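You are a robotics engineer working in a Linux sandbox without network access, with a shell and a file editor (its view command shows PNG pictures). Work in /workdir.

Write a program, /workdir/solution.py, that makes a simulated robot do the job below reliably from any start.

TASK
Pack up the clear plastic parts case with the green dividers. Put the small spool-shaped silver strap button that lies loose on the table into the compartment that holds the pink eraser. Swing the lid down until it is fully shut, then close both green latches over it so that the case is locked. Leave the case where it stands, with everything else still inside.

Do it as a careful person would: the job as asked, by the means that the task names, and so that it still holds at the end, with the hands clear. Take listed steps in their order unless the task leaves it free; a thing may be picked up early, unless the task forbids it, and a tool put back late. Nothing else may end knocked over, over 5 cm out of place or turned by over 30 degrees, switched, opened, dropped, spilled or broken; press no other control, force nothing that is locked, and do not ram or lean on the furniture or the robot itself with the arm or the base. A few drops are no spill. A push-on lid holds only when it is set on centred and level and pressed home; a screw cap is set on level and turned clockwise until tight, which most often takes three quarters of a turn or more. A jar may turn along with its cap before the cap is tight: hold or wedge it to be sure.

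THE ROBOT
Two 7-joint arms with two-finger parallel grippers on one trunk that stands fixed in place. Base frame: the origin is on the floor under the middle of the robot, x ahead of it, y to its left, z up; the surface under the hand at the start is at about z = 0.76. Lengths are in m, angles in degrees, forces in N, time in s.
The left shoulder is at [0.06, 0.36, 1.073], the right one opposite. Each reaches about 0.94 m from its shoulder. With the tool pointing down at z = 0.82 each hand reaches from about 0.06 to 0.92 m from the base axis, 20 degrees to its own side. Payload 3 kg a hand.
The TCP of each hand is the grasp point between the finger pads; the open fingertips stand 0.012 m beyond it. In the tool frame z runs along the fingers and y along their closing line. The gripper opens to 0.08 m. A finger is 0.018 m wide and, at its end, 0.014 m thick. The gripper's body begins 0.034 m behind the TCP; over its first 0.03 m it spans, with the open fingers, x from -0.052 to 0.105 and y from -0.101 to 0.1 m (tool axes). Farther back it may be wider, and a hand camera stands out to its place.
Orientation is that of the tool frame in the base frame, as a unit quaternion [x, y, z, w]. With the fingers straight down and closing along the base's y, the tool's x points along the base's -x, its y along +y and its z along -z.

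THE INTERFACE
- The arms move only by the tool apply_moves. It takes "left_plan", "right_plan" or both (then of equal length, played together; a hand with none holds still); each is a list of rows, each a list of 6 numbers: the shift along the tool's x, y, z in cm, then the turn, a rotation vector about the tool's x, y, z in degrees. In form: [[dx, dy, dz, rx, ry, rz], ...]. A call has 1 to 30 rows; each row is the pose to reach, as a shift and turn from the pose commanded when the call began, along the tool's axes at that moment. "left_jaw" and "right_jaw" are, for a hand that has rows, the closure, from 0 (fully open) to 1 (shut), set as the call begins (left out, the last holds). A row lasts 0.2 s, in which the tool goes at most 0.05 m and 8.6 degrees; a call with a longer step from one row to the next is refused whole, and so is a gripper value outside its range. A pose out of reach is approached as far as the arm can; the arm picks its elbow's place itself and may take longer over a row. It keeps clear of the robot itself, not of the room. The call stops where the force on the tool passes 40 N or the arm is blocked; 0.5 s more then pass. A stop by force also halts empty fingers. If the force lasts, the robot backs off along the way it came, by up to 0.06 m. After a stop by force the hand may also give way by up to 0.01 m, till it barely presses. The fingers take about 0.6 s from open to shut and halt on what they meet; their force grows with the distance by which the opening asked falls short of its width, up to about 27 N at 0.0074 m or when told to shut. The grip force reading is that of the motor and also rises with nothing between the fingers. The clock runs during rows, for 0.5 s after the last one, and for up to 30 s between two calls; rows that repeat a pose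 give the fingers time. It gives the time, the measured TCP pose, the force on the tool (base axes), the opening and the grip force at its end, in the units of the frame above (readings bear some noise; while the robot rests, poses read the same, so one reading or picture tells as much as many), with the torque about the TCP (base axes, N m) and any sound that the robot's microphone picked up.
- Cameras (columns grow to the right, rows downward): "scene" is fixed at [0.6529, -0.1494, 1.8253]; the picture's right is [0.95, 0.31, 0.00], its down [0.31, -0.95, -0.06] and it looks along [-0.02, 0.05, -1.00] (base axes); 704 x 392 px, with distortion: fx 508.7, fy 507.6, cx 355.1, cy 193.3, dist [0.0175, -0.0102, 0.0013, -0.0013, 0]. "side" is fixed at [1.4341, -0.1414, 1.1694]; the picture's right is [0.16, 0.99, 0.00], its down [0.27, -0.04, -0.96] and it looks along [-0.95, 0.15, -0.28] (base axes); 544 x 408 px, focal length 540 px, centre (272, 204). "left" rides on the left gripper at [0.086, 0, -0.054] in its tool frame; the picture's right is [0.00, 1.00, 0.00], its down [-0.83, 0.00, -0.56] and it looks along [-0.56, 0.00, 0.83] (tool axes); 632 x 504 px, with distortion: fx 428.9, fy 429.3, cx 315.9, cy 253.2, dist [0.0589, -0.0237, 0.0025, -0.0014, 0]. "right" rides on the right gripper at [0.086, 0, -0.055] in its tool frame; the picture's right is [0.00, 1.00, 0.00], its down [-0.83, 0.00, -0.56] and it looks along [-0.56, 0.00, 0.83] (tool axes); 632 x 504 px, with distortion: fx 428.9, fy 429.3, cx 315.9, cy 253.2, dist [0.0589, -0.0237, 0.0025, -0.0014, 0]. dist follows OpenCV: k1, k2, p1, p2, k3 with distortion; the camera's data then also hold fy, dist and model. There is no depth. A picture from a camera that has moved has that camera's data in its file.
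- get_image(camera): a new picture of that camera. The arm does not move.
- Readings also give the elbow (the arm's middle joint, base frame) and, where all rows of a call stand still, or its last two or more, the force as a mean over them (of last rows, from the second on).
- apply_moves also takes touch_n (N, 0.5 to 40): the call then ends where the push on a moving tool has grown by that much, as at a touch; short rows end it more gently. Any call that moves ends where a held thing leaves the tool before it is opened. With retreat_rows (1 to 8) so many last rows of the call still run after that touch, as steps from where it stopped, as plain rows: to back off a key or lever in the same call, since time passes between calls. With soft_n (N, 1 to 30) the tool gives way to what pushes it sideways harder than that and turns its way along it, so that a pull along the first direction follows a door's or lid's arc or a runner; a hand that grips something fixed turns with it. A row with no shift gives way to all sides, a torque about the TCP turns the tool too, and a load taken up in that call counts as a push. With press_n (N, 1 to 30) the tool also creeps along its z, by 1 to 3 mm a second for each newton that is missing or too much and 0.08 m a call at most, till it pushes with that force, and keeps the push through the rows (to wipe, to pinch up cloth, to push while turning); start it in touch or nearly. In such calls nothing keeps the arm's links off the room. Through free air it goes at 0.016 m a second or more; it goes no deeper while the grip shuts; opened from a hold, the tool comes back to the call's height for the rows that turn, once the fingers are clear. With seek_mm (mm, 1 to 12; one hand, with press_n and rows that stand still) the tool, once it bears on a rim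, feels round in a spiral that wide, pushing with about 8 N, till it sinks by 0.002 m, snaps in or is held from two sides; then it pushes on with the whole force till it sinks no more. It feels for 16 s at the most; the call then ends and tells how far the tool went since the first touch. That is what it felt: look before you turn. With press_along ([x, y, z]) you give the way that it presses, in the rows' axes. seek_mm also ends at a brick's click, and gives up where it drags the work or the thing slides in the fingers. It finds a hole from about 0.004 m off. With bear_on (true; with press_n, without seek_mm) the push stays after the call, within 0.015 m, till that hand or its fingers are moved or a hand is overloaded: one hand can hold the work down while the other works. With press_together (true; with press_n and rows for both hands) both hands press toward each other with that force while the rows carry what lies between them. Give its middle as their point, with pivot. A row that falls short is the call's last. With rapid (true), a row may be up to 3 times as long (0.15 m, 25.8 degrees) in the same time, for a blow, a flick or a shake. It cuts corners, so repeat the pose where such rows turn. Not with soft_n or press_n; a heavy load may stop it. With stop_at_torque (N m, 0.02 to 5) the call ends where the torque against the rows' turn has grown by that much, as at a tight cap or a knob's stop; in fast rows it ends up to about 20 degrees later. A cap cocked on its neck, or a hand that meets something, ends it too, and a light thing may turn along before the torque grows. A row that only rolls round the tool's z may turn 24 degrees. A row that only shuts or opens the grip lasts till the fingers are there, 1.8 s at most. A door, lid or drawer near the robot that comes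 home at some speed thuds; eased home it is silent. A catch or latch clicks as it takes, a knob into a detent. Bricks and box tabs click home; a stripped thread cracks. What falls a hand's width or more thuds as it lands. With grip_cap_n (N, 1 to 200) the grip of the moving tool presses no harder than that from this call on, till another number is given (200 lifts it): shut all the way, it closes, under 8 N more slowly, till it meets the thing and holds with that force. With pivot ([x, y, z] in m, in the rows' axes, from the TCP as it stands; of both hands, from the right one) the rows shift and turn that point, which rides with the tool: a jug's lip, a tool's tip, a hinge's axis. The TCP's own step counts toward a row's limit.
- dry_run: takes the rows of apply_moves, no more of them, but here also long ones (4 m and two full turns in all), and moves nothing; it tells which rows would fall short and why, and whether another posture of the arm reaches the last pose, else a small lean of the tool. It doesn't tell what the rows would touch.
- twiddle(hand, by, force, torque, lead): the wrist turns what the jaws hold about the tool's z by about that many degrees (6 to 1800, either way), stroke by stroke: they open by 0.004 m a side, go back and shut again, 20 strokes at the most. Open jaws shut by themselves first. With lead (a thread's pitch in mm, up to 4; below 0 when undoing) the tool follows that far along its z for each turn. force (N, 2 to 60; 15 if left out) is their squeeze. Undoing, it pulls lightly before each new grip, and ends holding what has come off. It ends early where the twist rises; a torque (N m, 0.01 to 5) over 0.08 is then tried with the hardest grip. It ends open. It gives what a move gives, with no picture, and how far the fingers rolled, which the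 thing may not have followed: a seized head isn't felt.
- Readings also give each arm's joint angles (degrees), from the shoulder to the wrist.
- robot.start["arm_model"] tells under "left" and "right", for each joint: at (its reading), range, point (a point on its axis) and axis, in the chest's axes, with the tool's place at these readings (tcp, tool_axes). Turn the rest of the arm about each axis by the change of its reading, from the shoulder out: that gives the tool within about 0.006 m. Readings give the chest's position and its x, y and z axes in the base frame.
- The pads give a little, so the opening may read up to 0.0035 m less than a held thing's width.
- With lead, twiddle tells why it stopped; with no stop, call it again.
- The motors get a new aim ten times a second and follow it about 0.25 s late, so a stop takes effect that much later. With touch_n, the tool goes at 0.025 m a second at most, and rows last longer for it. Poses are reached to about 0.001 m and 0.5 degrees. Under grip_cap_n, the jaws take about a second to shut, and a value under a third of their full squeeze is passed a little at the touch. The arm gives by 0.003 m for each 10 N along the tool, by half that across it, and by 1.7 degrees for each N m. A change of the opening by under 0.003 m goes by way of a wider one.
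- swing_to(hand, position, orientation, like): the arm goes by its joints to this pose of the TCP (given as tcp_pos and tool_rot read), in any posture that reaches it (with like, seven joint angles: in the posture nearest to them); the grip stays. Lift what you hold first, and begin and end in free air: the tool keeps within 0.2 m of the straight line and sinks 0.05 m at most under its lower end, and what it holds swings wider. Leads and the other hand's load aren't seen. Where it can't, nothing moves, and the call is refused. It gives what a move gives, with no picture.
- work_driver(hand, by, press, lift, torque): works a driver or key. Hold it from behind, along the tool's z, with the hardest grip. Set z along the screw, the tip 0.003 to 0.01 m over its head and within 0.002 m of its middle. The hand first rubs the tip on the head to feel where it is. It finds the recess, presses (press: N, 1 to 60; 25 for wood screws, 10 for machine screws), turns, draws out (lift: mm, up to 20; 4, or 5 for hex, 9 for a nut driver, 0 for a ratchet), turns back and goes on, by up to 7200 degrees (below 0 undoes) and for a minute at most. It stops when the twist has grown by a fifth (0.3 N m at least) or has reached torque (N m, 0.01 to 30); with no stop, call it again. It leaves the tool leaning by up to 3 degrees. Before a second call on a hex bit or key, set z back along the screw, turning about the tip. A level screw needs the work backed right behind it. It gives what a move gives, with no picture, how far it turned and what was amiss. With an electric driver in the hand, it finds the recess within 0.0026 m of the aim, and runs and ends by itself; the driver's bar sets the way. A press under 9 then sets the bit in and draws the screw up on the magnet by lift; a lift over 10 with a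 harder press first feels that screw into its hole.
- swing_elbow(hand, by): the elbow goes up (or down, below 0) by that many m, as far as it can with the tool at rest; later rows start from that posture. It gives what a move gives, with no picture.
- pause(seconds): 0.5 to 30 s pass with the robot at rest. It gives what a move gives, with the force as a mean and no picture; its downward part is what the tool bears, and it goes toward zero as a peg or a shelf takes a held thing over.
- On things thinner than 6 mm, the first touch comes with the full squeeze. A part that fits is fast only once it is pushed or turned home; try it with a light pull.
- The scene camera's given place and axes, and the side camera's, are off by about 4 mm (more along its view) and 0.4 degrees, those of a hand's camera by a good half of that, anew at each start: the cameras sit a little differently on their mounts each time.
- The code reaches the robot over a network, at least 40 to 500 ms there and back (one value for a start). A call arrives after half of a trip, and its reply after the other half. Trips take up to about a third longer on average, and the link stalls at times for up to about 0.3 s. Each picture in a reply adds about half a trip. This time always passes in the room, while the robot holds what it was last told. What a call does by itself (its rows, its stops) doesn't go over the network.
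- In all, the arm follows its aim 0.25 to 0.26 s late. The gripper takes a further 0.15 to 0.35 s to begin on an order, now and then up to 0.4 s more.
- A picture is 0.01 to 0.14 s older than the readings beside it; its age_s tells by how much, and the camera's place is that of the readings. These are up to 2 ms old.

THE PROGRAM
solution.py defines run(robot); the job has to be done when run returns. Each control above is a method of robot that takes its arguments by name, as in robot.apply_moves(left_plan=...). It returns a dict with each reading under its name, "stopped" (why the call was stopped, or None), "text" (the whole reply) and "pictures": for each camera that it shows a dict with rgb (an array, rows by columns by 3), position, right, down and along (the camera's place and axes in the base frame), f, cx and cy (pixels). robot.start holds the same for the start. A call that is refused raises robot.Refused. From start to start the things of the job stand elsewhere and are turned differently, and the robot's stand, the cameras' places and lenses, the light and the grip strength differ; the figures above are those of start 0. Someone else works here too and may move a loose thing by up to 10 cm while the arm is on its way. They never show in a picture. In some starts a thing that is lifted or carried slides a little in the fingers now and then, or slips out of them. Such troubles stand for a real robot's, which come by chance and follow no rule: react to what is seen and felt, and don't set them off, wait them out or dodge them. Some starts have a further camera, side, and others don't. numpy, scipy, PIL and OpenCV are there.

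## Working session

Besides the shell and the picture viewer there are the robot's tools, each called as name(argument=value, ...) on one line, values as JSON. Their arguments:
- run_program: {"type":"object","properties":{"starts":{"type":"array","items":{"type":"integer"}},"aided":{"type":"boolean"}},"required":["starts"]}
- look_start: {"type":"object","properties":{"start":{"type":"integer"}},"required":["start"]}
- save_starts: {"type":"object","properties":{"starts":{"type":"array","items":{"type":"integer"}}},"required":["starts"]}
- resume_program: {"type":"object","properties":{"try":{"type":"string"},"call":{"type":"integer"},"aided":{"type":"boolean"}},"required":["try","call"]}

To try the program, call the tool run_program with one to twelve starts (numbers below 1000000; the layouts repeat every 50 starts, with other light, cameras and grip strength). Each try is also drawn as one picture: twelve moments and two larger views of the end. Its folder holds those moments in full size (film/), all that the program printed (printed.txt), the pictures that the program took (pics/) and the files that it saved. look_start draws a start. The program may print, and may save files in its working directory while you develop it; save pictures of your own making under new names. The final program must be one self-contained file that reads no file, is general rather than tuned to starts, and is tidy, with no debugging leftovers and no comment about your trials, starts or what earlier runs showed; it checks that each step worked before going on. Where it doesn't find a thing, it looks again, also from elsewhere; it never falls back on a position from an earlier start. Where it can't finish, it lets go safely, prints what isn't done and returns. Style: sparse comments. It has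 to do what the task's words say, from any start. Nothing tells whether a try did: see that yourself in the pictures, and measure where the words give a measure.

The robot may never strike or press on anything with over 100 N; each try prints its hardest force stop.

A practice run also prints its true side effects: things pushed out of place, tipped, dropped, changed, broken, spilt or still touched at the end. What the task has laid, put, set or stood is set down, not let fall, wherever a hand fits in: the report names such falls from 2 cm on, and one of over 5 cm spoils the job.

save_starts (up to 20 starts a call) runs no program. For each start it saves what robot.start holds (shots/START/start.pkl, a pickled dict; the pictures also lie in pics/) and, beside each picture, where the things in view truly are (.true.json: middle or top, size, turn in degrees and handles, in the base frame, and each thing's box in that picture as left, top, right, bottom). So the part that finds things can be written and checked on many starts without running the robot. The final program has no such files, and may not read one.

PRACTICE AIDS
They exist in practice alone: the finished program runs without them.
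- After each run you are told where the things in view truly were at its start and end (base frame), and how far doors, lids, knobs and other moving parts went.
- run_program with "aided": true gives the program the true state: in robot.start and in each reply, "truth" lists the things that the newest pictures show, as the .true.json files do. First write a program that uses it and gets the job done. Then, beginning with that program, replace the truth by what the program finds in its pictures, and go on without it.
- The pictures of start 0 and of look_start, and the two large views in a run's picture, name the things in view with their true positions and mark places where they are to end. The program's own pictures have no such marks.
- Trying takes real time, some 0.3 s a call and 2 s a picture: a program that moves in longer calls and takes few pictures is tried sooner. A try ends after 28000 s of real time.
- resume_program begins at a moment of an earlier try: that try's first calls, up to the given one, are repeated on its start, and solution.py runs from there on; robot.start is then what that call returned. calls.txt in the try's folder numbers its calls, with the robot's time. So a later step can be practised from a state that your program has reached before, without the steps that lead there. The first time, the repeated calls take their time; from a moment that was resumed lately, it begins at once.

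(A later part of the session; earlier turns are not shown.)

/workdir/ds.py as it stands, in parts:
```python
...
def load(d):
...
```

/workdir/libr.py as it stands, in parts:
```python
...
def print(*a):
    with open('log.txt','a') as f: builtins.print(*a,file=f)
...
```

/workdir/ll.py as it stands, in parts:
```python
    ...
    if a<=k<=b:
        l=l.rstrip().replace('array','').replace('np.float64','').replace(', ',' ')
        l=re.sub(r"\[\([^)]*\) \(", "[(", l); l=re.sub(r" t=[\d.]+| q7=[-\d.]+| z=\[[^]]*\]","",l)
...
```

View /workdir/crop.png

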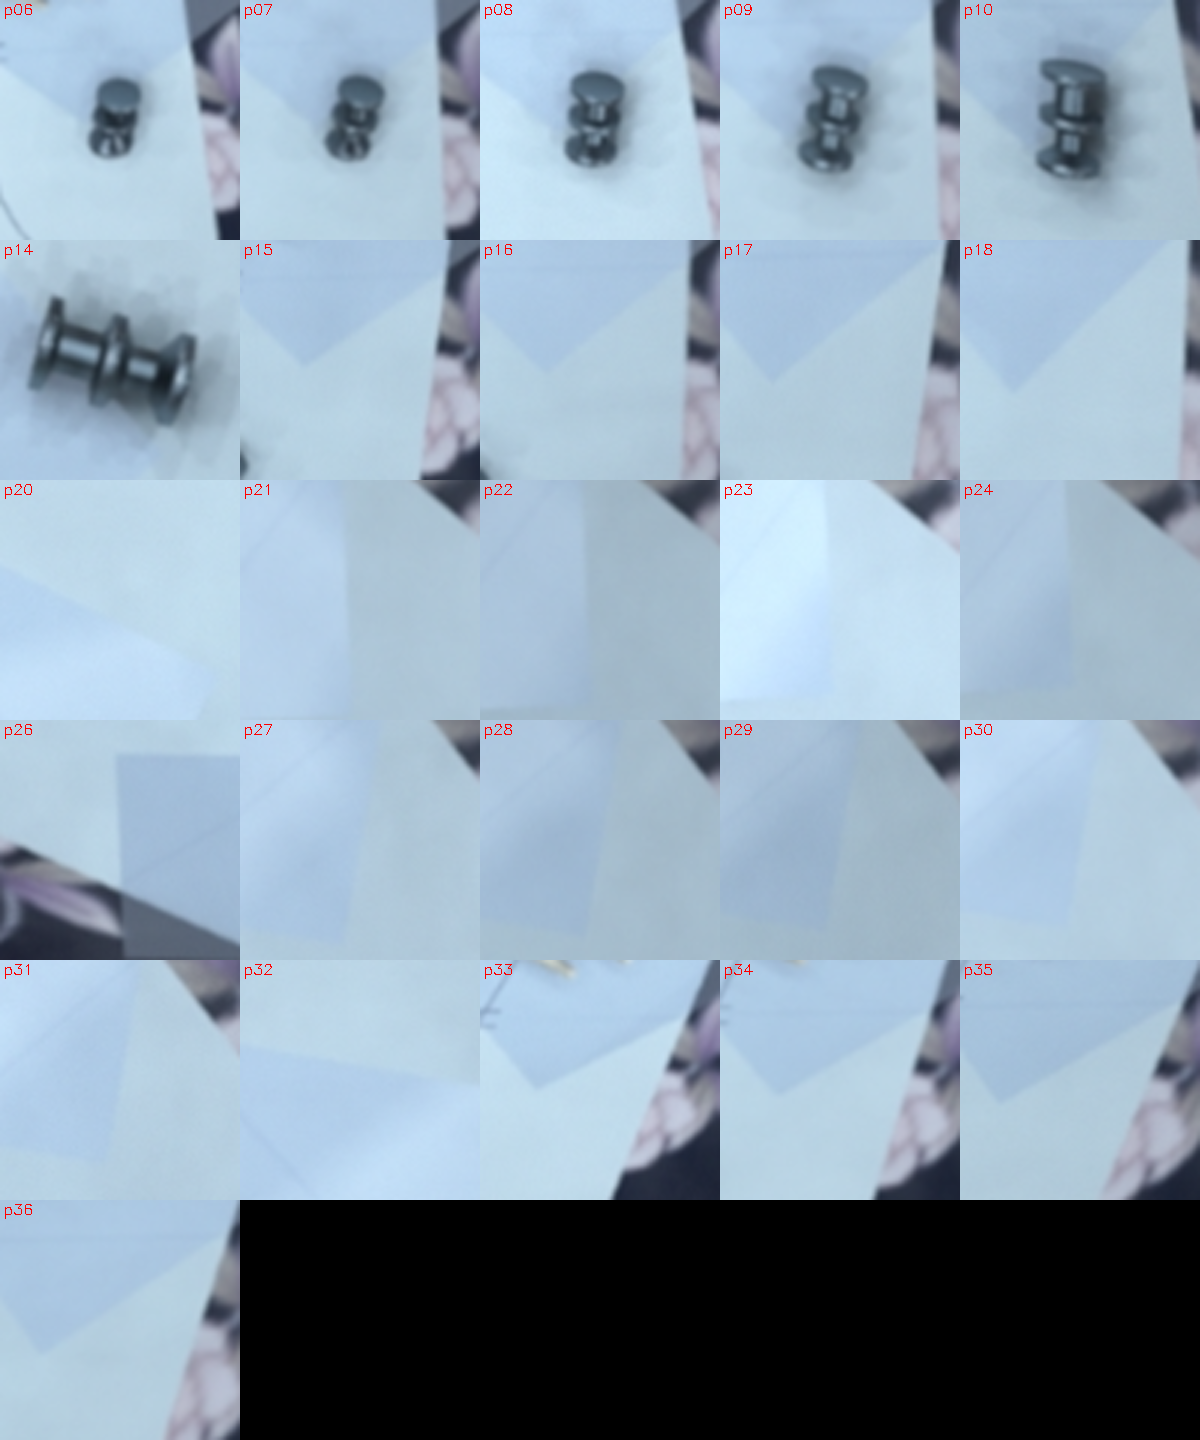

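run_program(starts=[109,110,111,114,116,117,119,136,145], aided=true)

```text
start 109: the program ran to its end; ended at 273 s after 153 calls; force stops 0; side effects: strap button was dropped, not set down; strap button was let fall 15 cm into its place; picture: runs/023_start109/film.png
truly, at the start (base frame, m): strap button middle [0.531, 0.222, 0.768], turned 87.0 degrees; parts case middle [0.66, -0.216, 0.777], turned 176.0 degrees; parts case lid middle [0.655, -0.299, 0.857], turned to 100.0 degrees (shut 0.0, open 115.0); green latch middle [0.744, -0.131, 0.776], turned to 80.0 degrees (shut 0.0, open 80.0); green latch middle [0.581, -0.121, 0.776], turned to 80.0 degrees (shut 0.0, open 80.0); tuner power key middle [0.429, -0.349, 0.843], slid to -0.0 (shut 0.0, open 0.002); clip-on tuner middle [0.432, -0.365, 0.825], turned 176.0 degrees; high e string tuning key middle [0.545, -0.321, 0.828], turned to -0.0 degrees (shut 0.0, open 360.0); b string tuning key middle [0.509, -0.318, 0.82], turned to -0.0 degrees (shut 0.0, open 360.0); low e string tuning key middle [0.538, -0.431, 0.828], turned to 0.0 degrees (shut 0.0, open 360.0); a string tuning key middle [0.501, -0.429, 0.82], turned to 0.0 degrees (shut 0.0, open 360.0); g string tuning key middle [0.472, -0.316, 0.811], turned to -0.0 degrees (shut 0.0, open 360.0); spray cap middle [0.526, -0.05, 0.876], turned -180.0 degrees; spray button middle [0.526, -0.05, 0.877], slid to -0.0 (shut 0.0, open 0.004); d string tuning key middle [0.464, -0.426, 0.811], turned to 0.0 degrees (shut 0.0, open 360.0); neck rest middle [0.636, -0.382, 0.808], turned 176.0 degrees
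truly, at the end (base frame, m): strap button middle [0.668, 0.133, 0.767], turned -176.0 degrees; parts case middle [0.66, -0.216, 0.777], turned 176.0 degrees; parts case lid middle [0.655, -0.299, 0.857], turned to 100.0 degrees (shut 0.0, open 115.0); green latch middle [0.744, -0.131, 0.776], turned to 80.0 degrees (shut 0.0, open 80.0); green latch middle [0.581, -0.121, 0.776], turned to 80.0 degrees (shut 0.0, open 80.0); tuner power key middle [0.429, -0.349, 0.843], slid to -0.0 (shut 0.0, open 0.002); spare neck tuning key middle [0.412, 0.416, 0.831], turned to -0.0 degrees (shut 0.0, open 360.0); clip-on tuner middle [0.432, -0.365, 0.825], turned 176.0 degrees; spare neck tuning key middle [0.484, 0.328, 0.837], turned to 0.0 degrees (shut 0.0, open 360.0); spare neck tuning key middle [0.519, 0.341, 0.843], turned to 0.0 degrees (shut 0.0, open 360.0); spare neck tuning key middle [0.449, 0.315, 0.831], turned to 0.0 degrees (shut 0.0, open 360.0); a string tuning key middle [0.501, -0.429, 0.82], turned to -0.0 degrees (shut 0.0, open 360.0); d string tuning key middle [0.464, -0.426, 0.811], turned to -0.0 degrees (shut 0.0, open 360.0); low e string tuning key middle [0.538, -0.431, 0.828], turned to -0.0 degrees (shut 0.0, open 360.0); b string tuning key middle [0.509, -0.318, 0.82], turned to -0.0 degrees (shut 0.0, open 360.0); g string tuning key middle [0.472, -0.316, 0.811], turned to -0.0 degrees (shut 0.0, open 360.0)
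truly, parts that move: parts case lid turns from 0 (shut) to 115 (open) degrees: 100 at the start, 100 to 100 on the way, 100 at the end; green latch turns from 0 (shut) to 80 (open) degrees: 80 at the start, 80 to 80 on the way, 80 at the end; green latch turns from 0 (shut) to 80 (open) degrees: 80 at the start, 80 to 80 on the way, 80 at the end; tuner power key slides from 0 (shut) to 2 (open) mm: -0 at the start, -0 to -0 on the way, -0 at the end; high e string tuning key turns from 0 (shut) to 360 (open) degrees: -0 at the start, -0 to -0 on the way, -0 at the end; b string tuning key turns from 0 (shut) to 360 (open) degrees: -0 at the start, -0 to -0 on the way, -0 at the end; low e string tuning key turns from 0 (shut) to 360 (open) degrees: 0 at the start, 0 to 0 on the way, -0 at the end; a string tuning key turns from 0 (shut) to 360 (open) degrees: 0 at the start, 0 to 0 on the way, -0 at the end

start 110: the program ran to its end; ended at 270 s after 156 calls; force stops 0; side effects: strap button was dropped, not set down; strap button was let fall 13 cm into its place; picture: runs/023_start110/film.png
truly, at the start (base frame, m): strap button middle [0.514, 0.18, 0.768], turned -62.0 degrees; parts case middle [0.61, -0.266, 0.777], turned 176.0 degrees; parts case lid middle [0.605, -0.349, 0.857], turned to 100.0 degrees (shut 0.0, open 115.0); green latch middle [0.694, -0.181, 0.776], turned to 80.0 degrees (shut 0.0, open 80.0); green latch middle [0.531, -0.171, 0.776], turned to 80.0 degrees (shut 0.0, open 80.0); tuner power key middle [0.379, -0.399, 0.843], slid to -0.0 (shut 0.0, open 0.002); clip-on tuner middle [0.382, -0.415, 0.825], turned 176.0 degrees; b string tuning key middle [0.459, -0.368, 0.82], turned to -0.0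 degrees (shut 0.0, open 360.0); high e string tuning key middle [0.495, -0.371, 0.828], turned to -0.0 degrees (shut 0.0, open 360.0); g string tuning key middle [0.422, -0.366, 0.811], turned to -0.0 degrees (shut 0.0, open 360.0); a string tuning key middle [0.451, -0.479, 0.82], turned to 0.0 degrees (shut 0.0, open 360.0); low e string tuning key middle [0.488, -0.481, 0.828], turned to 0.0 degrees (shut 0.0, open 360.0); d string tuning key middle [0.414, -0.476, 0.811], turned to 0.0 degrees (shut 0.0, open 360.0); spray cap middle [0.476, -0.1, 0.876], turned -180.0 degrees; spray button middle [0.476, -0.1, 0.877], slid to -0.0 (shut 0.0, open 0.004); neck rest middle [0.586, -0.432, 0.808], turned 176.0 degrees
truly, at the end (base frame, m): strap button middle [0.58, -0.072, 0.767], turned -12.0 degrees; parts case middle [0.61, -0.266, 0.777], turned 176.0 degrees; parts case lid middle [0.605, -0.349, 0.857], turned to 100.0 degrees (shut 0.0, open 115.0); green latch middle [0.694, -0.181, 0.776], turned to 80.0 degrees (shut 0.0, open 80.0); green latch middle [0.531, -0.171, 0.776], turned to 80.0 degrees (shut 0.0, open 80.0); spare neck tuning key middle [0.433, 0.391, 0.843], turned to -0.0 degrees (shut 0.0, open 360.0); tuner power key middle [0.379, -0.399, 0.843], slid to -0.0 (shut 0.0, open 0.002); spare neck tuning key middle [0.398, 0.379, 0.837], turned to -0.0 degrees (shut 0.0, open 360.0); clip-on tuner middle [0.382, -0.415, 0.825], turned 176.0 degrees; spare neck tuning key middle [0.362, 0.366, 0.831], turned to -0.0 degrees (shut 0.0, open 360.0); high e string tuning key middle [0.495, -0.371, 0.828], turned to -0.0 degrees (shut 0.0, open 360.0); low e string tuning key middle [0.488, -0.481, 0.828], turned to -0.0 degrees (shut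 0.0, open 360.0); b string tuning key middle [0.459, -0.368, 0.82], turned to -0.0 degrees (shut 0.0, open 360.0); a string tuning key middle [0.451, -0.479, 0.82], turned to -0.0 degrees (shut 0.0, open 360.0); g string tuning key middle [0.422, -0.366, 0.811], turned to -0.0 degrees (shut 0.0, open 360.0); d string tuning key middle [0.414, -0.476, 0.811], turned to -0.0 degrees (shut 0.0, open 360.0)
truly, parts that move: parts case lid turns from 0 (shut) to 115 (open) degrees: 100 at the start, 100 to 100 on the way, 100 at the end; green latch turns from 0 (shut) to 80 (open) degrees: 80 at the start, 80 to 80 on the way, 80 at the end; green latch turns from 0 (shut) to 80 (open) degrees: 80 at the start, 80 to 80 on the way, 80 at the end; tuner power key slides from 0 (shut) to 2 (open) mm: -0 at the start, -0 to -0 on the way, -0 at the end; b string tuning key turns from 0 (shut) to 360 (open) degrees: -0 at the start, -0 to -0 on the way, -0 at the end; high e string tuning key turns from 0 (shut) to 360 (open) degrees: -0 at the start, -0 to -0 on the way, -0 at the end; g string tuning key turns from 0 (shut) to 360 (open) degrees: -0 at the start, -0 to -0 on the way, -0 at the end; a string tuning key turns from 0 (shut) to 360 (open) degrees: 0 at the start, 0 to 0 on the way, -0 at the end

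start 111: the program ran to its end; ended at 290 s after 156 calls; force stops 0; side effects: strap button was dropped, not set down; strap button was let fall 16 cm into its place; picture: runs/023_start111/film.png
truly, at the start (base frame, m): strap button middle [0.56, 0.21, 0.768], turned 30.0 degrees; parts case middle [0.66, -0.216, 0.777], turned 176.0 degrees; parts case lid middle [0.655, -0.299, 0.857], turned to 100.0 degrees (shut 0.0, open 115.0); green latch middle [0.744, -0.131, 0.776], turned to 80.0 degrees (shut 0.0, open 80.0); green latch middle [0.581, -0.121, 0.776], turned to 80.0 degrees (shut 0.0, open 80.0); high e string tuning key middle [0.545, -0.321, 0.828], turned to -0.0 degrees (shut 0.0, open 360.0); b string tuning key middle [0.509, -0.318, 0.82], turned to -0.0 degrees (shut 0.0, open 360.0); low e string tuning key middle [0.538, -0.431, 0.828], turned to 0.0 degrees (shut 0.0, open 360.0); clip-on tuner middle [0.432, -0.365, 0.825], turned 176.0 degrees; a string tuning key middle [0.501, -0.429, 0.82], turned to 0.0 degrees (shut 0.0, open 360.0); g string tuning key middle [0.472, -0.316, 0.811], turned to -0.0 degrees (shut 0.0, open 360.0); neck rest middle [0.636, -0.382, 0.808], turned 176.0 degrees; d string tuning key middle [0.464, -0.426, 0.811], turned to 0.0 degrees (shut 0.0, open 360.0); spray cap middle [0.526, -0.05, 0.876], turned -180.0 degrees; spray button middle [0.526, -0.05, 0.877], slid to -0.0 (shut 0.0, open 0.004); bone nut middle [0.59, -0.241, 0.767], turned -172.0 degrees
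truly, at the end (base frame, m): strap button middle [0.632, -0.078, 0.767], turned 77.0 degrees; parts case middle [0.66, -0.216, 0.777], turned 176.0 degrees; parts case lid middle [0.655, -0.299, 0.857], turned to 100.0 degrees (shut 0.0, open 115.0); green latch middle [0.744, -0.131, 0.776], turned to 80.0 degrees (shut 0.0, open 80.0); green latch middle [0.581, -0.121, 0.776], turned to 80.0 degrees (shut 0.0, open 80.0); tuner power key middle [0.429, -0.349, 0.843], slid to -0.0 (shut 0.0, open 0.002); clip-on tuner middle [0.432, -0.365, 0.825], turned 176.0 degrees; spare neck tuning key middle [0.484, 0.328, 0.837], turned to 0.0 degrees (shut 0.0, open 360.0); spare neck tuning key middle [0.519, 0.341, 0.843], turned to 0.0 degrees (shut 0.0, open 360.0); spare neck tuning key middle [0.449, 0.315, 0.831], turned to 0.0 degrees (shut 0.0, open 360.0); a string tuning key middle [0.501, -0.429, 0.82], turned to -0.0 degrees (shut 0.0, open 360.0); d string tuning key middle [0.464, -0.426, 0.811], turned to -0.0 degrees (shut 0.0, open 360.0); low e string tuning key middle [0.538, -0.431, 0.828], turned to -0.0 degrees (shut 0.0, open 360.0); b string tuning key middle [0.509, -0.318, 0.82], turned to -0.0 degrees (shut 0.0, open 360.0); g string tuning key middle [0.472, -0.316, 0.811], turned to -0.0 degrees (shut 0.0, open 360.0); high e string tuning key middle [0.545, -0.321, 0.828], turned to -0.0 degrees (shut 0.0, open 360.0)
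truly, parts that move: parts case lid turns from 0 (shut) to 115 (open) degrees: 100 at the start, 100 to 100 on the way, 100 at the end; green latch turns from 0 (shut) to 80 (open) degrees: 80 at the start, 80 to 80 on the way, 80 at the end; green latch turns from 0 (shut) to 80 (open) degrees: 80 at the start, 80 to 80 on the way, 80 at the end; high e string tuning key turns from 0 (shut) to 360 (open) degrees: -0 at the start, -0 to -0 on the way, -0 at the end; b string tuning key turns from 0 (shut) to 360 (open) degrees: -0 at the start, -0 to -0 on the way, -0 at the end; low e string tuning key turns from 0 (shut) to 360 (open) degrees: 0 at the start, 0 to 0 on the way, -0 at the end; a string tuning key turns from 0 (shut) to 360 (open) degrees: 0 at the start, 0 to 0 on the way, -0 at the end; g string tuning key turns from 0 (shut) to 360 (open) degrees: -0 at the start, -0 to -0 on the way, -0 at the end

start 114: the program ran to its end; ended at 283 s after 160 calls; force stops 0; side effects: strap button was dropped, not set down; strap button was let fall 16 cm into its place; picture: runs/023_start114/film.png
truly, at the start (base frame, m): strap button middle [0.699, 0.223, 0.768], turned 124.0 degrees; parts case middle [0.66, -0.216, 0.777], turned 176.0 degrees; parts case lid middle [0.655, -0.299, 0.857], turned to 100.0 degrees (shut 0.0, open 115.0); green latch middle [0.744, -0.131, 0.776], turned to 80.0 degrees (shut 0.0, open 80.0); green latch middle [0.581, -0.121, 0.776], turned to 80.0 degrees (shut 0.0, open 80.0); low e string tuning key middle [0.538, -0.431, 0.828], turned to 0.0 degrees (shut 0.0, open 360.0); high e string tuning key middle [0.545, -0.321, 0.828], turned to -0.0 degrees (shut 0.0, open 360.0);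 tuner power key middle [0.429, -0.349, 0.843], slid to -0.0 (shut 0.0, open 0.002); a string tuning key middle [0.501, -0.429, 0.82], turned to 0.0 degrees (shut 0.0, open 360.0); b string tuning key middle [0.509, -0.318, 0.82], turned to -0.0 degrees (shut 0.0, open 360.0); clip-on tuner middle [0.432, -0.365, 0.825], turned 176.0 degrees; spare neck tuning key middle [0.483, 0.441, 0.843], turned to -0.0 degrees (shut 0.0, open 360.0); d string tuning key middle [0.464, -0.426, 0.811], turned to 0.0 degrees (shut 0.0, open 360.0); spare neck tuning key middle [0.448, 0.429, 0.837], turned to -0.0 degrees (shut 0.0, open 360.0); g string tuning key middle [0.472, -0.316, 0.811], turned to -0.0 degrees (shut 0.0, open 360.0); neck rest middle [0.636, -0.382, 0.808], turned 176.0 degrees
truly, at the end (base frame, m): strap button middle [0.683, 0.065, 0.767], turned -167.0 degrees; parts case middle [0.66, -0.216, 0.777], turned 176.0 degrees; parts case lid middle [0.655, -0.299, 0.857], turned to 100.0 degrees (shut 0.0, open 115.0); green latch middle [0.744, -0.131, 0.776], turned to 80.0 degrees (shut 0.0, open 80.0); green latch middle [0.581, -0.121, 0.776], turned to 80.0 degrees (shut 0.0, open 80.0); spare neck tuning key middle [0.448, 0.429, 0.837], turned to -0.0 degrees (shut 0.0, open 360.0); spare neck tuning key middle [0.483, 0.441, 0.843], turned to -0.0 degrees (shut 0.0, open 360.0); spare neck tuning key middle [0.412, 0.416, 0.831], turned to -0.0 degrees (shut 0.0, open 360.0); tuner power key middle [0.429, -0.349, 0.843], slid to -0.0 (shut 0.0, open 0.002); clip-on tuner middle [0.432, -0.365, 0.825], turned 176.0 degrees; spare neck tuning key middle [0.484, 0.328, 0.837], turned to 0.0 degrees (shut 0.0, open 360.0); spare neck tuning key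 middle [0.519, 0.341, 0.843], turned to 0.0 degrees (shut 0.0, open 360.0); spare neck tuning key middle [0.449, 0.315, 0.831], turned to 0.0 degrees (shut 0.0, open 360.0); a string tuning key middle [0.501, -0.429, 0.82], turned to 0.0 degrees (shut 0.0, open 360.0); d string tuning key middle [0.464, -0.426, 0.811], turned to 0.0 degrees (shut 0.0, open 360.0); low e string tuning key middle [0.538, -0.431, 0.828], turned to 0.0 degrees (shut 0.0, open 360.0)
truly, parts that move: parts case lid turns from 0 (shut) to 115 (open) degrees: 100 at the start, 100 to 100 on the way, 100 at the end; green latch turns from 0 (shut) to 80 (open) degrees: 80 at the start, 80 to 80 on the way, 80 at the end; green latch turns from 0 (shut) to 80 (open) degrees: 80 at the start, 80 to 80 on the way, 80 at the end; low e string tuning key turns from 0 (shut) to 360 (open) degrees: 0 at the start, 0 to 0 on the way, 0 at the end; high e string tuning key turns from 0 (shut) to 360 (open) degrees: -0 at the start, -0 to -0 on the way, -0 at the end; tuner power key slides from 0 (shut) to 2 (open) mm: -0 at the start, -0 to -0 on the way, -0 at the end; a string tuning key turns from 0 (shut) to 360 (open) degrees: 0 at the start, 0 to 0 on the way, 0 at the end; b string tuning key turns from 0 (shut) to 360 (open) degrees: -0 at the start, -0 to -0 on the way, -0 at the end

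start 116: the program ran to its end; ended at 278 s after 142 calls; force stops 0; side effects: none; picture: runs/023_start116/film.png
truly, at the start (base frame, m): strap button middle [0.528, 0.262, 0.767], turned 163.0 degrees; parts case middle [0.66, -0.216, 0.777], turned 176.0 degrees; parts case lid middle [0.655, -0.299, 0.857], turned to 100.0 degrees (shut 0.0, open 115.0); green latch middle [0.744, -0.131, 0.776], turned to 80.0 degrees (shut 0.0, open 80.0); green latch middle [0.581, -0.121, 0.776], turned to 80.0 degrees (shut 0.0, open 80.0); spray cap middle [0.526, -0.051, 0.876], turned 180.0 degrees; spray button middle [0.526, -0.051, 0.877], slid to -0.0 (shut 0.0, open 0.004); tuner power key middle [0.429, -0.349, 0.843], slid to -0.0 (shut 0.0, open 0.002); clip-on tuner middle [0.432, -0.365, 0.825], turned 176.0 degrees; polish spray bottle middle [0.526, -0.051, 0.812], turned 180.0 degrees; b string tuning key middle [0.508, -0.319, 0.82], turned to -0.0 degrees (shut 0.0, open 360.0); high e string tuning key middle [0.545, -0.321, 0.828], turned to -0.0 degrees (shut 0.0, open 360.0); g string tuning key middle [0.471, -0.316, 0.811], turned to -0.0 degrees (shut 0.0, open 360.0); a string tuning key middle [0.501, -0.429, 0.82], turned to 0.0 degrees (shut 0.0, open 360.0); low e string tuning key middle [0.538, -0.432, 0.828], turned to 0.0 degrees (shut 0.0, open 360.0); d string tuning key middle [0.464, -0.427, 0.811], turned to 0.0 degrees (shut 0.0, open 360.0)
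truly, at the end (base frame, m): strap button middle [0.541, -0.085, 0.767], turned -132.0 degrees; parts case middle [0.66, -0.216, 0.777], turned 176.0 degrees; parts case lid middle [0.655, -0.299, 0.857], turned to 100.0 degrees (shut 0.0, open 115.0); green latch middle [0.744, -0.131, 0.776], turned to 80.0 degrees (shut 0.0, open 80.0); green latch middle [0.581, -0.121, 0.776], turned to 80.0 degrees (shut 0.0, open 80.0); tuner power key middle [0.429, -0.349, 0.843], slid to -0.0 (shut 0.0, open 0.002); spare neck tuning key middle [0.413, 0.416, 0.831], turned to -0.0 degrees (shut 0.0, open 360.0); clip-on tuner middle [0.432, -0.365, 0.825], turned 176.0 degrees; spare neck tuning key middle [0.484, 0.328, 0.837], turned to 0.0 degrees (shut 0.0, open 360.0); spare neck tuning key middle [0.519, 0.341, 0.843], turned to 0.0 degrees (shut 0.0, open 360.0); spare neck tuning key middle [0.449, 0.315, 0.831], turned to 0.0 degrees (shut 0.0, open 360.0); d string tuning key middle [0.464, -0.427, 0.811], turned to -0.0 degrees (shut 0.0, open 360.0); a string tuning key middle [0.501, -0.429, 0.82], turned to -0.0 degrees (shut 0.0, open 360.0); low e string tuning key middle [0.538, -0.432, 0.828], turned to -0.0 degrees (shut 0.0, open 360.0); g string tuning key middle [0.471, -0.316, 0.811], turned to -0.0 degrees (shut 0.0, open 360.0); b string tuning key middle [0.508, -0.319, 0.82], turned to -0.0 degrees (shut 0.0, open 360.0)
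truly, parts that move: parts case lid turns from 0 (shut) to 115 (open) degrees: 100 at the start, 100 to 100 on the way, 100 at the end; green latch turns from 0 (shut) to 80 (open) degrees: 80 at the start, 80 to 80 on the way, 80 at the end; green latch turns from 0 (shut) to 80 (open) degrees: 80 at the start, 80 to 80 on the way, 80 at the end; spray button slides from 0 (shut) to 4 (open) mm: -0 at the start, -0 to -0 on the way, -0 at the end; tuner power key slides from 0 (shut) to 2 (open) mm: -0 at the start, -0 to -0 on the way, -0 at the end; b string tuning key turns from 0 (shut) to 360 (open) degrees: -0 at the start, -0 to -0 on the way, -0 at the end; high e string tuning key turns from 0 (shut) to 360 (open) degrees: -0 at the start, -0 to -0 on the way, -0 at the end; g string tuning key turns from 0 (shut) to 360 (open) degrees: -0 at the start, -0 to -0 on the way, -0 at the end

start 117: the program ran to its end; ended at 267 s after 157 calls; force stops 0; side effects: strap button was dropped, not set down; strap button was let fall 14 cm into its place; picture: runs/023_start117/film.png
truly, at the start (base frame, m): strap button middle [0.71, 0.215, 0.768], turned -145.0 degrees; parts case middle [0.66, -0.216, 0.777], turned 176.0 degrees; parts case lid middle [0.655, -0.299, 0.857], turned to 100.0 degrees (shut 0.0, open 115.0); green latch middle [0.744, -0.131, 0.776], turned to 80.0 degrees (shut 0.0, open 80.0); green latch middle [0.581, -0.121, 0.776], turned to 80.0 degrees (shut 0.0, open 80.0); tuner power key middle [0.429, -0.349, 0.843], slid to -0.0 (shut 0.0, open 0.002); spare neck tuning key middle [0.519, 0.341, 0.843], turned to 0.0 degrees (shut 0.0, open 360.0); clip-on tuner middle [0.432, -0.365, 0.825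], turned 176.0 degrees; spray cap middle [0.526, -0.05, 0.876], turned -180.0 degrees; spray button middle [0.526, -0.05, 0.877], slid to -0.0 (shut 0.0, open 0.004); bridge pin middle [0.631, 0.183, 0.765], turned -124.0 degrees; bridge pin middle [0.624, 0.2, 0.765], turned -130.0 degrees; bridge pin middle [0.61, 0.209, 0.765], turned -144.0 degrees; sheet of plastic film middle [0.632, 0.202, 0.76], its own corners [[0.635, 0.262, 0.76], [0.572, 0.205, 0.761], [0.629, 0.142, 0.76], [0.692, 0.198, 0.76]], 100% lying open; high e string tuning key middle [0.545, -0.321, 0.828], turned to -0.0 degrees (shut 0.0, open 360.0); b string tuning key middle [0.509, -0.318, 0.82], turned to -0.0 degrees (shut 0.0, open 360.0)
truly, at the end (base frame, m): strap button middle [0.743, 0.145, 0.767], turned 61.0 degrees; parts case middle [0.66, -0.216, 0.777], turned 176.0 degrees; parts case lid middle [0.655, -0.299, 0.857], turned to 100.0 degrees (shut 0.0, open 115.0); green latch middle [0.744, -0.131, 0.776], turned to 80.0 degrees (shut 0.0, open 80.0); green latch middle [0.581, -0.121, 0.776], turned to 80.0 degrees (shut 0.0, open 80.0); spare neck tuning key middle [0.448, 0.429, 0.837], turned to -0.0 degrees (shut 0.0, open 360.0); spare neck tuning key middle [0.483, 0.441, 0.843], turned to -0.0 degrees (shut 0.0, open 360.0); tuner power key middle [0.429, -0.349, 0.843], slid to -0.0 (shut 0.0, open 0.002); spare neck tuning key middle [0.412, 0.416, 0.831], turned to -0.0 degrees (shut 0.0, open 360.0); clip-on tuner middle [0.432, -0.365, 0.825], turned 176.0 degrees; spare neck tuning key middle [0.484, 0.328, 0.837], turned to 0.0 degrees (shut 0.0, open 360.0); spare neck tuning key middle [0.519, 0.341, 0.843], turned to 0.0 degrees (shut 0.0, open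 360.0); spare neck tuning key middle [0.449, 0.315, 0.831], turned to 0.0 degrees (shut 0.0, open 360.0); a string tuning key middle [0.501, -0.429, 0.82], turned to -0.0 degrees (shut 0.0, open 360.0); d string tuning key middle [0.464, -0.426, 0.811], turned to -0.0 degrees (shut 0.0, open 360.0); low e string tuning key middle [0.538, -0.431, 0.828], turned to -0.0 degrees (shut 0.0, open 360.0)
truly, parts that move: parts case lid turns from 0 (shut) to 115 (open) degrees: 100 at the start, 100 to 100 on the way, 100 at the end; green latch turns from 0 (shut) to 80 (open) degrees: 80 at the start, 80 to 80 on the way, 80 at the end; green latch turns from 0 (shut) to 80 (open) degrees: 80 at the start, 80 to 80 on the way, 80 at the end; tuner power key slides from 0 (shut) to 2 (open) mm: -0 at the start, -0 to -0 on the way, -0 at the end; spare neck tuning key turns from 0 (shut) to 360 (open) degrees: 0 at the start, 0 to 0 on the way, 0 at the end; spray button slides from 0 (shut) to 4 (open) mm: -0 at the start, -0 to -0 on the way, -0 at the end; high e string tuning key turns from 0 (shut) to 360 (open) degrees: -0 at the start, -0 to -0 on the way, -0 at the end; b string tuning key turns from 0 (shut) to 360 (open) degrees: -0 at the start, -0 to -0 on the way, -0 at the end

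start 119: the program ran to its end; ended at 303 s after 158 calls; force stops 0; side effects: strap button was dropped, not set down; strap button was let fall 15 cm into its place; picture: runs/023_start119/film.png
truly, at the start (base frame, m): strap button middle [0.531, 0.244, 0.767], turned 28.0 degrees; parts case middle [0.66, -0.216, 0.777], turned 176.0 degrees; parts case lid middle [0.655, -0.299, 0.857], turned to 100.0 degrees (shut 0.0, open 115.0); green latch middle [0.744, -0.131, 0.776], turned to 80.0 degrees (shut 0.0, open 80.0); green latch middle [0.581, -0.121, 0.776], turned to 80.0 degrees (shut 0.0, open 80.0); high e string tuning key middle [0.545, -0.321, 0.828], turned to -0.0 degrees (shut 0.0, open 360.0); b string tuning key middle [0.508, -0.319, 0.82], turned to -0.0 degrees (shut 0.0, open 360.0); clip-on tuner middle [0.432, -0.365, 0.825], turned 176.0 degrees; g string tuning key middle [0.471, -0.316, 0.811], turned to -0.0 degrees (shut 0.0, open 360.0); low e string tuning key middle [0.538, -0.432, 0.828], turned to 0.0 degrees (shut 0.0, open 360.0); a string tuning key middle [0.501, -0.429, 0.82], turned to 0.0 degrees (shut 0.0, open 360.0); d string tuning key middle [0.464, -0.427, 0.811], turned to 0.0 degrees (shut 0.0, open 360.0); spray cap middle [0.526, -0.051, 0.876], turned 180.0 degrees; spray button middle [0.526, -0.051, 0.877], slid to -0.0 (shut 0.0, open 0.004); spare neck tuning key middle [0.519, 0.341, 0.843], turned to 0.0 degrees (shut 0.0, open 360.0); spare neck tuning key middle [0.484, 0.328, 0.837], turned to 0.0 degrees (shut 0.0, open 360.0)
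truly, at the end (base frame, m): strap button middle [0.601, -0.022, 0.767], turned -125.0 degrees; parts case middle [0.66, -0.216, 0.777], turned 176.0 degrees; parts case lid middle [0.655, -0.299, 0.857], turned to 100.0 degrees (shut 0.0, open 115.0); green latch middle [0.744, -0.131, 0.776], turned to 80.0 degrees (shut 0.0, open 80.0); green latch middle [0.581, -0.121, 0.776], turned to 80.0 degrees (shut 0.0, open 80.0); spare neck tuning key middle [0.448, 0.428, 0.837], turned to -0.0 degrees (shut 0.0, open 360.0); spare neck tuning key middle [0.483, 0.441, 0.843], turned to -0.0 degrees (shut 0.0, open 360.0); spare neck tuning key middle [0.413, 0.416, 0.831], turned to -0.0 degrees (shut 0.0, open 360.0); tuner power key middle [0.429, -0.349, 0.843], slid to -0.0 (shut 0.0, open 0.002); clip-on tuner middle [0.432, -0.365, 0.825], turned 176.0 degrees; spare neck tuning key middle [0.484, 0.328, 0.837], turned to 0.0 degrees (shut 0.0, open 360.0); spare neck tuning key middle [0.519, 0.341, 0.843], turned to 0.0 degrees (shut 0.0, open 360.0); spare neck tuning key middle [0.449, 0.315, 0.831], turned to 0.0 degrees (shut 0.0, open 360.0); a string tuning key middle [0.501, -0.429, 0.82], turned to -0.0 degrees (shut 0.0, open 360.0); d string tuning key middle [0.464, -0.427, 0.811], turned to -0.0 degrees (shut 0.0, open 360.0); low e string tuning key middle [0.538, -0.432, 0.828], turned to -0.0 degrees (shut 0.0, open 360.0)
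truly, parts that move: parts case lid turns from 0 (shut) to 115 (open) degrees: 100 at the start, 100 to 100 on the way, 100 at the end; green latch turns from 0 (shut) to 80 (open) degrees: 80 at the start, 80 to 80 on the way, 80 at the end; green latch turns from 0 (shut) to 80 (open) degrees: 80 at the start, 80 to 80 on the way, 80 at the end; high e string tuning key turns from 0 (shut) to 360 (open) degrees: -0 at the start, -0 to -0 on the way, -0 at the end; b string tuning key turns from 0 (shut) to 360 (open) degrees: -0 at the start, -0 to -0 on the way, -0 at the end; g string tuning key turns from 0 (shut) to 360 (open) degrees: -0 at the start, -0 to -0 on the way, -0 at the end; low e string tuning key turns from 0 (shut) to 360 (open) degrees: 0 at the start, 0 to 0 on the way, -0 at the end; a string tuning key turns from 0 (shut) to 360 (open) degrees: 0 at the start, 0 to 0 on the way, -0 at the end

start 136: the program ran to its end; ended at 248 s after 155 calls; force stops 0; side effects: strap button was dropped, not set down; strap button was let fall 14 cm into its place; picture: runs/023_start136/film.png
truly, at the start (base frame, m): strap button middle [0.837, 0.212, 0.767], turned -54.0 degrees; parts case middle [0.66, -0.216, 0.777], turned 176.0 degrees; parts case lid middle [0.655, -0.299, 0.857], turned to 100.0 degrees (shut 0.0, open 115.0); green latch middle [0.744, -0.131, 0.776], turned to 80.0 degrees (shut 0.0, open 80.0); green latch middle [0.581, -0.121, 0.776], turned to 80.0 degrees (shut 0.0, open 80.0); tuner power key middle [0.429, -0.349, 0.843], slid to -0.0 (shut 0.0, open 0.002); clip-on tuner middle [0.432, -0.365, 0.825], turned 176.0 degrees; low e string tuning key middle [0.538, -0.431, 0.828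], turned to 0.0 degrees (shut 0.0, open 360.0); a string tuning key middle [0.501, -0.429, 0.82], turned to 0.0 degrees (shut 0.0, open 360.0); high e string tuning key middle [0.545, -0.321, 0.828], turned to -0.0 degrees (shut 0.0, open 360.0); b string tuning key middle [0.509, -0.318, 0.82], turned to -0.0 degrees (shut 0.0, open 360.0); d string tuning key middle [0.464, -0.426, 0.811], turned to 0.0 degrees (shut 0.0, open 360.0); g string tuning key middle [0.472, -0.316, 0.811], turned to -0.0 degrees (shut 0.0, open 360.0); neck rest middle [0.636, -0.382, 0.808], turned 176.0 degrees; spray cap middle [0.526, -0.05, 0.876], turned -180.0 degrees; spray button middle [0.526, -0.05, 0.877], slid to -0.0 (shut 0.0, open 0.004)
truly, at the end (base frame, m): strap button middle [0.818, -0.091, 0.783], turned 65.0 degrees; parts case middle [0.66, -0.216, 0.777], turned 176.0 degrees; parts case lid middle [0.655, -0.299, 0.857], turned to 100.0 degrees (shut 0.0, open 115.0); green latch middle [0.744, -0.131, 0.776], turned to 80.0 degrees (shut 0.0, open 80.0); green latch middle [0.581, -0.121, 0.776], turned to 80.0 degrees (shut 0.0, open 80.0); spare neck tuning key middle [0.448, 0.429, 0.837], turned to -0.0 degrees (shut 0.0, open 360.0); spare neck tuning key middle [0.483, 0.441, 0.843], turned to -0.0 degrees (shut 0.0, open 360.0); tuner power key middle [0.429, -0.349, 0.843], slid to -0.0 (shut 0.0, open 0.002); spare neck tuning key middle [0.412, 0.416, 0.831], turned to -0.0 degrees (shut 0.0, open 360.0); clip-on tuner middle [0.432, -0.365, 0.825], turned 176.0 degrees; spare neck tuning key middle [0.484, 0.328, 0.837], turned to 0.0 degrees (shut 0.0, open 360.0); spare neck tuning key middle [0.519, 0.341, 0.843], turned to 0.0 degrees (shut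 0.0, open 360.0); spare neck tuning key middle [0.449, 0.315, 0.831], turned to 0.0 degrees (shut 0.0, open 360.0); a string tuning key middle [0.501, -0.429, 0.82], turned to -0.0 degrees (shut 0.0, open 360.0); d string tuning key middle [0.464, -0.426, 0.811], turned to -0.0 degrees (shut 0.0, open 360.0); low e string tuning key middle [0.538, -0.431, 0.828], turned to -0.0 degrees (shut 0.0, open 360.0)
truly, parts that move: parts case lid turns from 0 (shut) to 115 (open) degrees: 100 at the start, 100 to 100 on the way, 100 at the end; green latch turns from 0 (shut) to 80 (open) degrees: 80 at the start, 80 to 80 on the way, 80 at the end; green latch turns from 0 (shut) to 80 (open) degrees: 80 at the start, 80 to 80 on the way, 80 at the end; tuner power key slides from 0 (shut) to 2 (open) mm: -0 at the start, -0 to -0 on the way, -0 at the end; low e string tuning key turns from 0 (shut) to 360 (open) degrees: 0 at the start, 0 to 0 on the way, -0 at the end; a string tuning key turns from 0 (shut) to 360 (open) degrees: 0 at the start, 0 to 0 on the way, -0 at the end; high e string tuning key turns from 0 (shut) to 360 (open) degrees: -0 at the start, -0 to -0 on the way, -0 at the end; b string tuning key turns from 0 (shut) to 360 (open) degrees: -0 at the start, -0 to -0 on the way, -0 at the end

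start 145: the program ran to its end; ended at 315 s after 157 calls; force stops 0; side effects: strap button was dropped, not set down; strap button was let fall 16 cm into its place; picture: runs/023_start145/film.png
truly, at the start (base frame, m): strap button middle [0.805, 0.23, 0.768], turned 0.0 degrees; parts case middle [0.66, -0.216, 0.777], turned 176.0 degrees; parts case lid middle [0.655, -0.299, 0.857], turned to 100.0 degrees (shut 0.0, open 115.0); green latch middle [0.744, -0.131, 0.776], turned to 80.0 degrees (shut 0.0, open 80.0); green latch middle [0.581, -0.121, 0.776], turned to 80.0 degrees (shut 0.0, open 80.0); high e string tuning key middle [0.545, -0.321, 0.828], turned to -0.0 degrees (shut 0.0, open 360.0); low e string tuning key middle [0.538, -0.431, 0.828], turned to 0.0 degrees (shut 0.0, open 360.0); b string tuning key middle [0.509, -0.318, 0.82], turned to -0.0 degrees (shut 0.0, open 360.0); a string tuning key middle [0.501, -0.429, 0.82], turned to 0.0 degrees (shut 0.0, open 360.0); clip-on tuner middle [0.432, -0.365, 0.825], turned 176.0 degrees; g string tuning key middle [0.472, -0.316, 0.811], turned to -0.0 degrees (shut 0.0, open 360.0); d string tuning key middle [0.464, -0.426, 0.811], turned to 0.0 degrees (shut 0.0, open 360.0); neck rest middle [0.636, -0.382, 0.808], turned 176.0 degrees; bone nut middle [0.59, -0.241, 0.767], turned -172.0 degrees; bone saddle middle [0.681, -0.245, 0.765], turned 178.0 degrees; pink eraser middle [0.605, -0.176, 0.77], turned 168.0 degrees
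truly, at the end (base frame, m): strap button middle [0.679, -0.113, 0.767], turned 126.0 degrees; parts case middle [0.66, -0.216, 0.777], turned 176.0 degrees; parts case lid middle [0.655, -0.299, 0.857], turned to 100.0 degrees (shut 0.0, open 115.0); green latch middle [0.744, -0.131, 0.776], turned to 80.0 degrees (shut 0.0, open 80.0); green latch middle [0.581, -0.121, 0.776], turned to 80.0 degrees (shut 0.0, open 80.0); spare neck tuning key middle [0.448, 0.429, 0.837], turned to -0.0 degrees (shut 0.0, open 360.0); spare neck tuning key middle [0.483, 0.441, 0.843], turned to -0.0 degrees (shut 0.0, open 360.0); spare neck tuning key middle [0.412, 0.416, 0.831], turned to -0.0 degrees (shut 0.0, open 360.0); tuner power key middle [0.429, -0.349, 0.843], slid to -0.0 (shut 0.0, open 0.002); clip-on tuner middle [0.432, -0.365, 0.825], turned 176.0 degrees; spare neck tuning key middle [0.484, 0.328, 0.837], turned to 0.0 degrees (shut 0.0, open 360.0); spare neck tuning key middle [0.519, 0.341, 0.843], turned to 0.0 degrees (shut 0.0, open 360.0); spare neck tuning key middle [0.449, 0.315, 0.831], turned to 0.0 degrees (shut 0.0, open 360.0); a string tuning key middle [0.501, -0.429, 0.82], turned to -0.0 degrees (shut 0.0, open 360.0); d string tuning key middle [0.464, -0.426, 0.811], turned to -0.0 degrees (shut 0.0, open 360.0); low e string tuning key middle [0.538, -0.431, 0.828], turned to -0.0 degrees (shut 0.0, open 360.0)
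truly, parts that move: parts case lid turns from 0 (shut) to 115 (open) degrees: 100 at the start, 100 to 100 on the way, 100 at the end; green latch turns from 0 (shut) to 80 (open) degrees: 80 at the start, 80 to 80 on the way, 80 at the end; green latch turns from 0 (shut) to 80 (open) degrees: 80 at the start, 80 to 80 on the way, 80 at the end; high e string tuning key turns from 0 (shut) to 360 (open) degrees: -0 at the start, -0 to -0 on the way, -0 at the end; low e string tuning key turns from 0 (shut) to 360 (open) degrees: 0 at the start, 0 to 0 on the way, -0 at the end; b string tuning key turns from 0 (shut) to 360 (open) degrees: -0 at the start, -0 to -0 on the way, -0 at the end; a string tuning key turns from 0 (shut) to 360 (open) degrees: 0 at the start, 0 to 0 on the way, -0 at the end; g string tuning key turns from 0 (shut) to 360 (open) degrees: -0 at the start, -0 to -0 on the way, -0 at the end
```

```bash
cd /workdir; python - <<'E'
import pickle,glob,numpy as np
for d in sorted(glob.glob('runs/02[23]_*')):
    I=pickle.load(open(d+'/index.pkl','rb'))
    print(d[5:],' '.join(f"({e['place'][0]:.2f},{e['place'][1]:.2f},{e['place'][2]:.3f}){'+' if e.get('picked') else '-' if 'picked' in e else ''}" for e in I))
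E
grep -hE "^DROP" -A0 runs/023_start116/log.txt; grep -E "^BUTTON|^PICKED|^DROP|cheapest|stopped in|heard|dry" runs/023_start116/log.txt | sed 's/array//g; s/np.float64//g' | cut -c1-150 | tail -8
```

```text
022_start108 (0.63,0.16,0.768)+ (0.68,0.12,0.767)+ (0.69,0.10,0.767)+ (0.68,0.10,0.767)+ (0.70,0.09,0.767)
023_start109 (0.53,0.22,0.768)+ (0.49,0.28,0.767)+ (0.57,0.16,0.767)+ (0.58,0.19,0.767)+ (0.60,-0.07,0.767)+ (0.67,0.13,0.767)
023_start110 (0.51,0.18,0.768)+ (0.54,0.09,0.767)+ (0.51,0.12,0.767)+ (0.61,0.19,0.767)+ (0.58,-0.16,0.767)+ (0.58,-0.07,0.767)
023_start111 (0.56,0.21,0.768)+ (0.53,0.26,0.767)+ (0.62,0.13,0.767)+ (0.50,0.23,0.767)+ (0.63,-0.10,0.767)+ (0.63,-0.08,0.767)
023_start114 (0.70,0.22,0.768)+ (0.69,0.17,0.767)+ (0.66,0.18,0.767)+ (0.67,0.17,0.767)+ (0.68,0.01,0.782)+ (0.68,0.07,0.767)
023_start116 (0.53,0.26,0.767)+ (0.58,0.26,0.767)+ (0.54,0.17,0.767)+ (0.55,0.18,0.767)+ (0.53,-0.10,0.767)-
023_start117 (0.71,0.21,0.768)+ (0.69,0.14,0.767)+ (0.78,0.20,0.767)+ (0.76,0.15,0.767)+ (0.70,0.05,0.767)+ (0.74,0.14,0.767)
023_start119 (0.53,0.24,0.767)+ (0.56,0.15,0.767)+ (0.56,0.19,0.767)+ (0.52,0.19,0.767)+ (0.61,-0.05,0.767)+ (0.60,-0.02,0.767)
023_start136 (0.84,0.21,0.767)+ (0.81,0.14,0.767)+ (0.74,0.22,0.767)+ (0.85,0.13,0.767)+ (0.80,0.10,0.767)+ (0.82,-0.09,0.783)
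023_start145 (0.81,0.23,0.768)+ (0.86,0.17,0.767)+ (0.78,0.17,0.767)+ (0.72,0.18,0.767)+ (0.77,0.07,0.767)+ (0.68,-0.11,0.767)
DROP [0.5995 0.0028 0.8558]
#110 dry every row is in reach
PICKED True
#120 l t=234.2 n=6 p=[0.5981, 0.0028, 0.929] z=[ 0.   -0.09] q7=-7.3 F=[-0.8, 0.2, 0.4] op=0.0406 g=0.1 heard: thud [(0.534, -0.096, 0.767, -126.0), (
DROP [0.5995 0.0028 0.8558]
BUTTON 4 {'name': 'strap button', 'centre': [0.534, -0.096, 0.767], 'size': [0.023, 0.015, 0.015], 'yaw': -126.0, 'tilt': 113, 'foot_top_z': [0.757, 0
  cheapest 3.4s (1, (([ 0.532 , -0.0981,  0.7809]), ([ 0.0033,  0.3669, -0.9303]), ([-0.5318,  0.7885,  0.309 ]), (0.037)))
#131 dry every row is in reach
PICKED False
```

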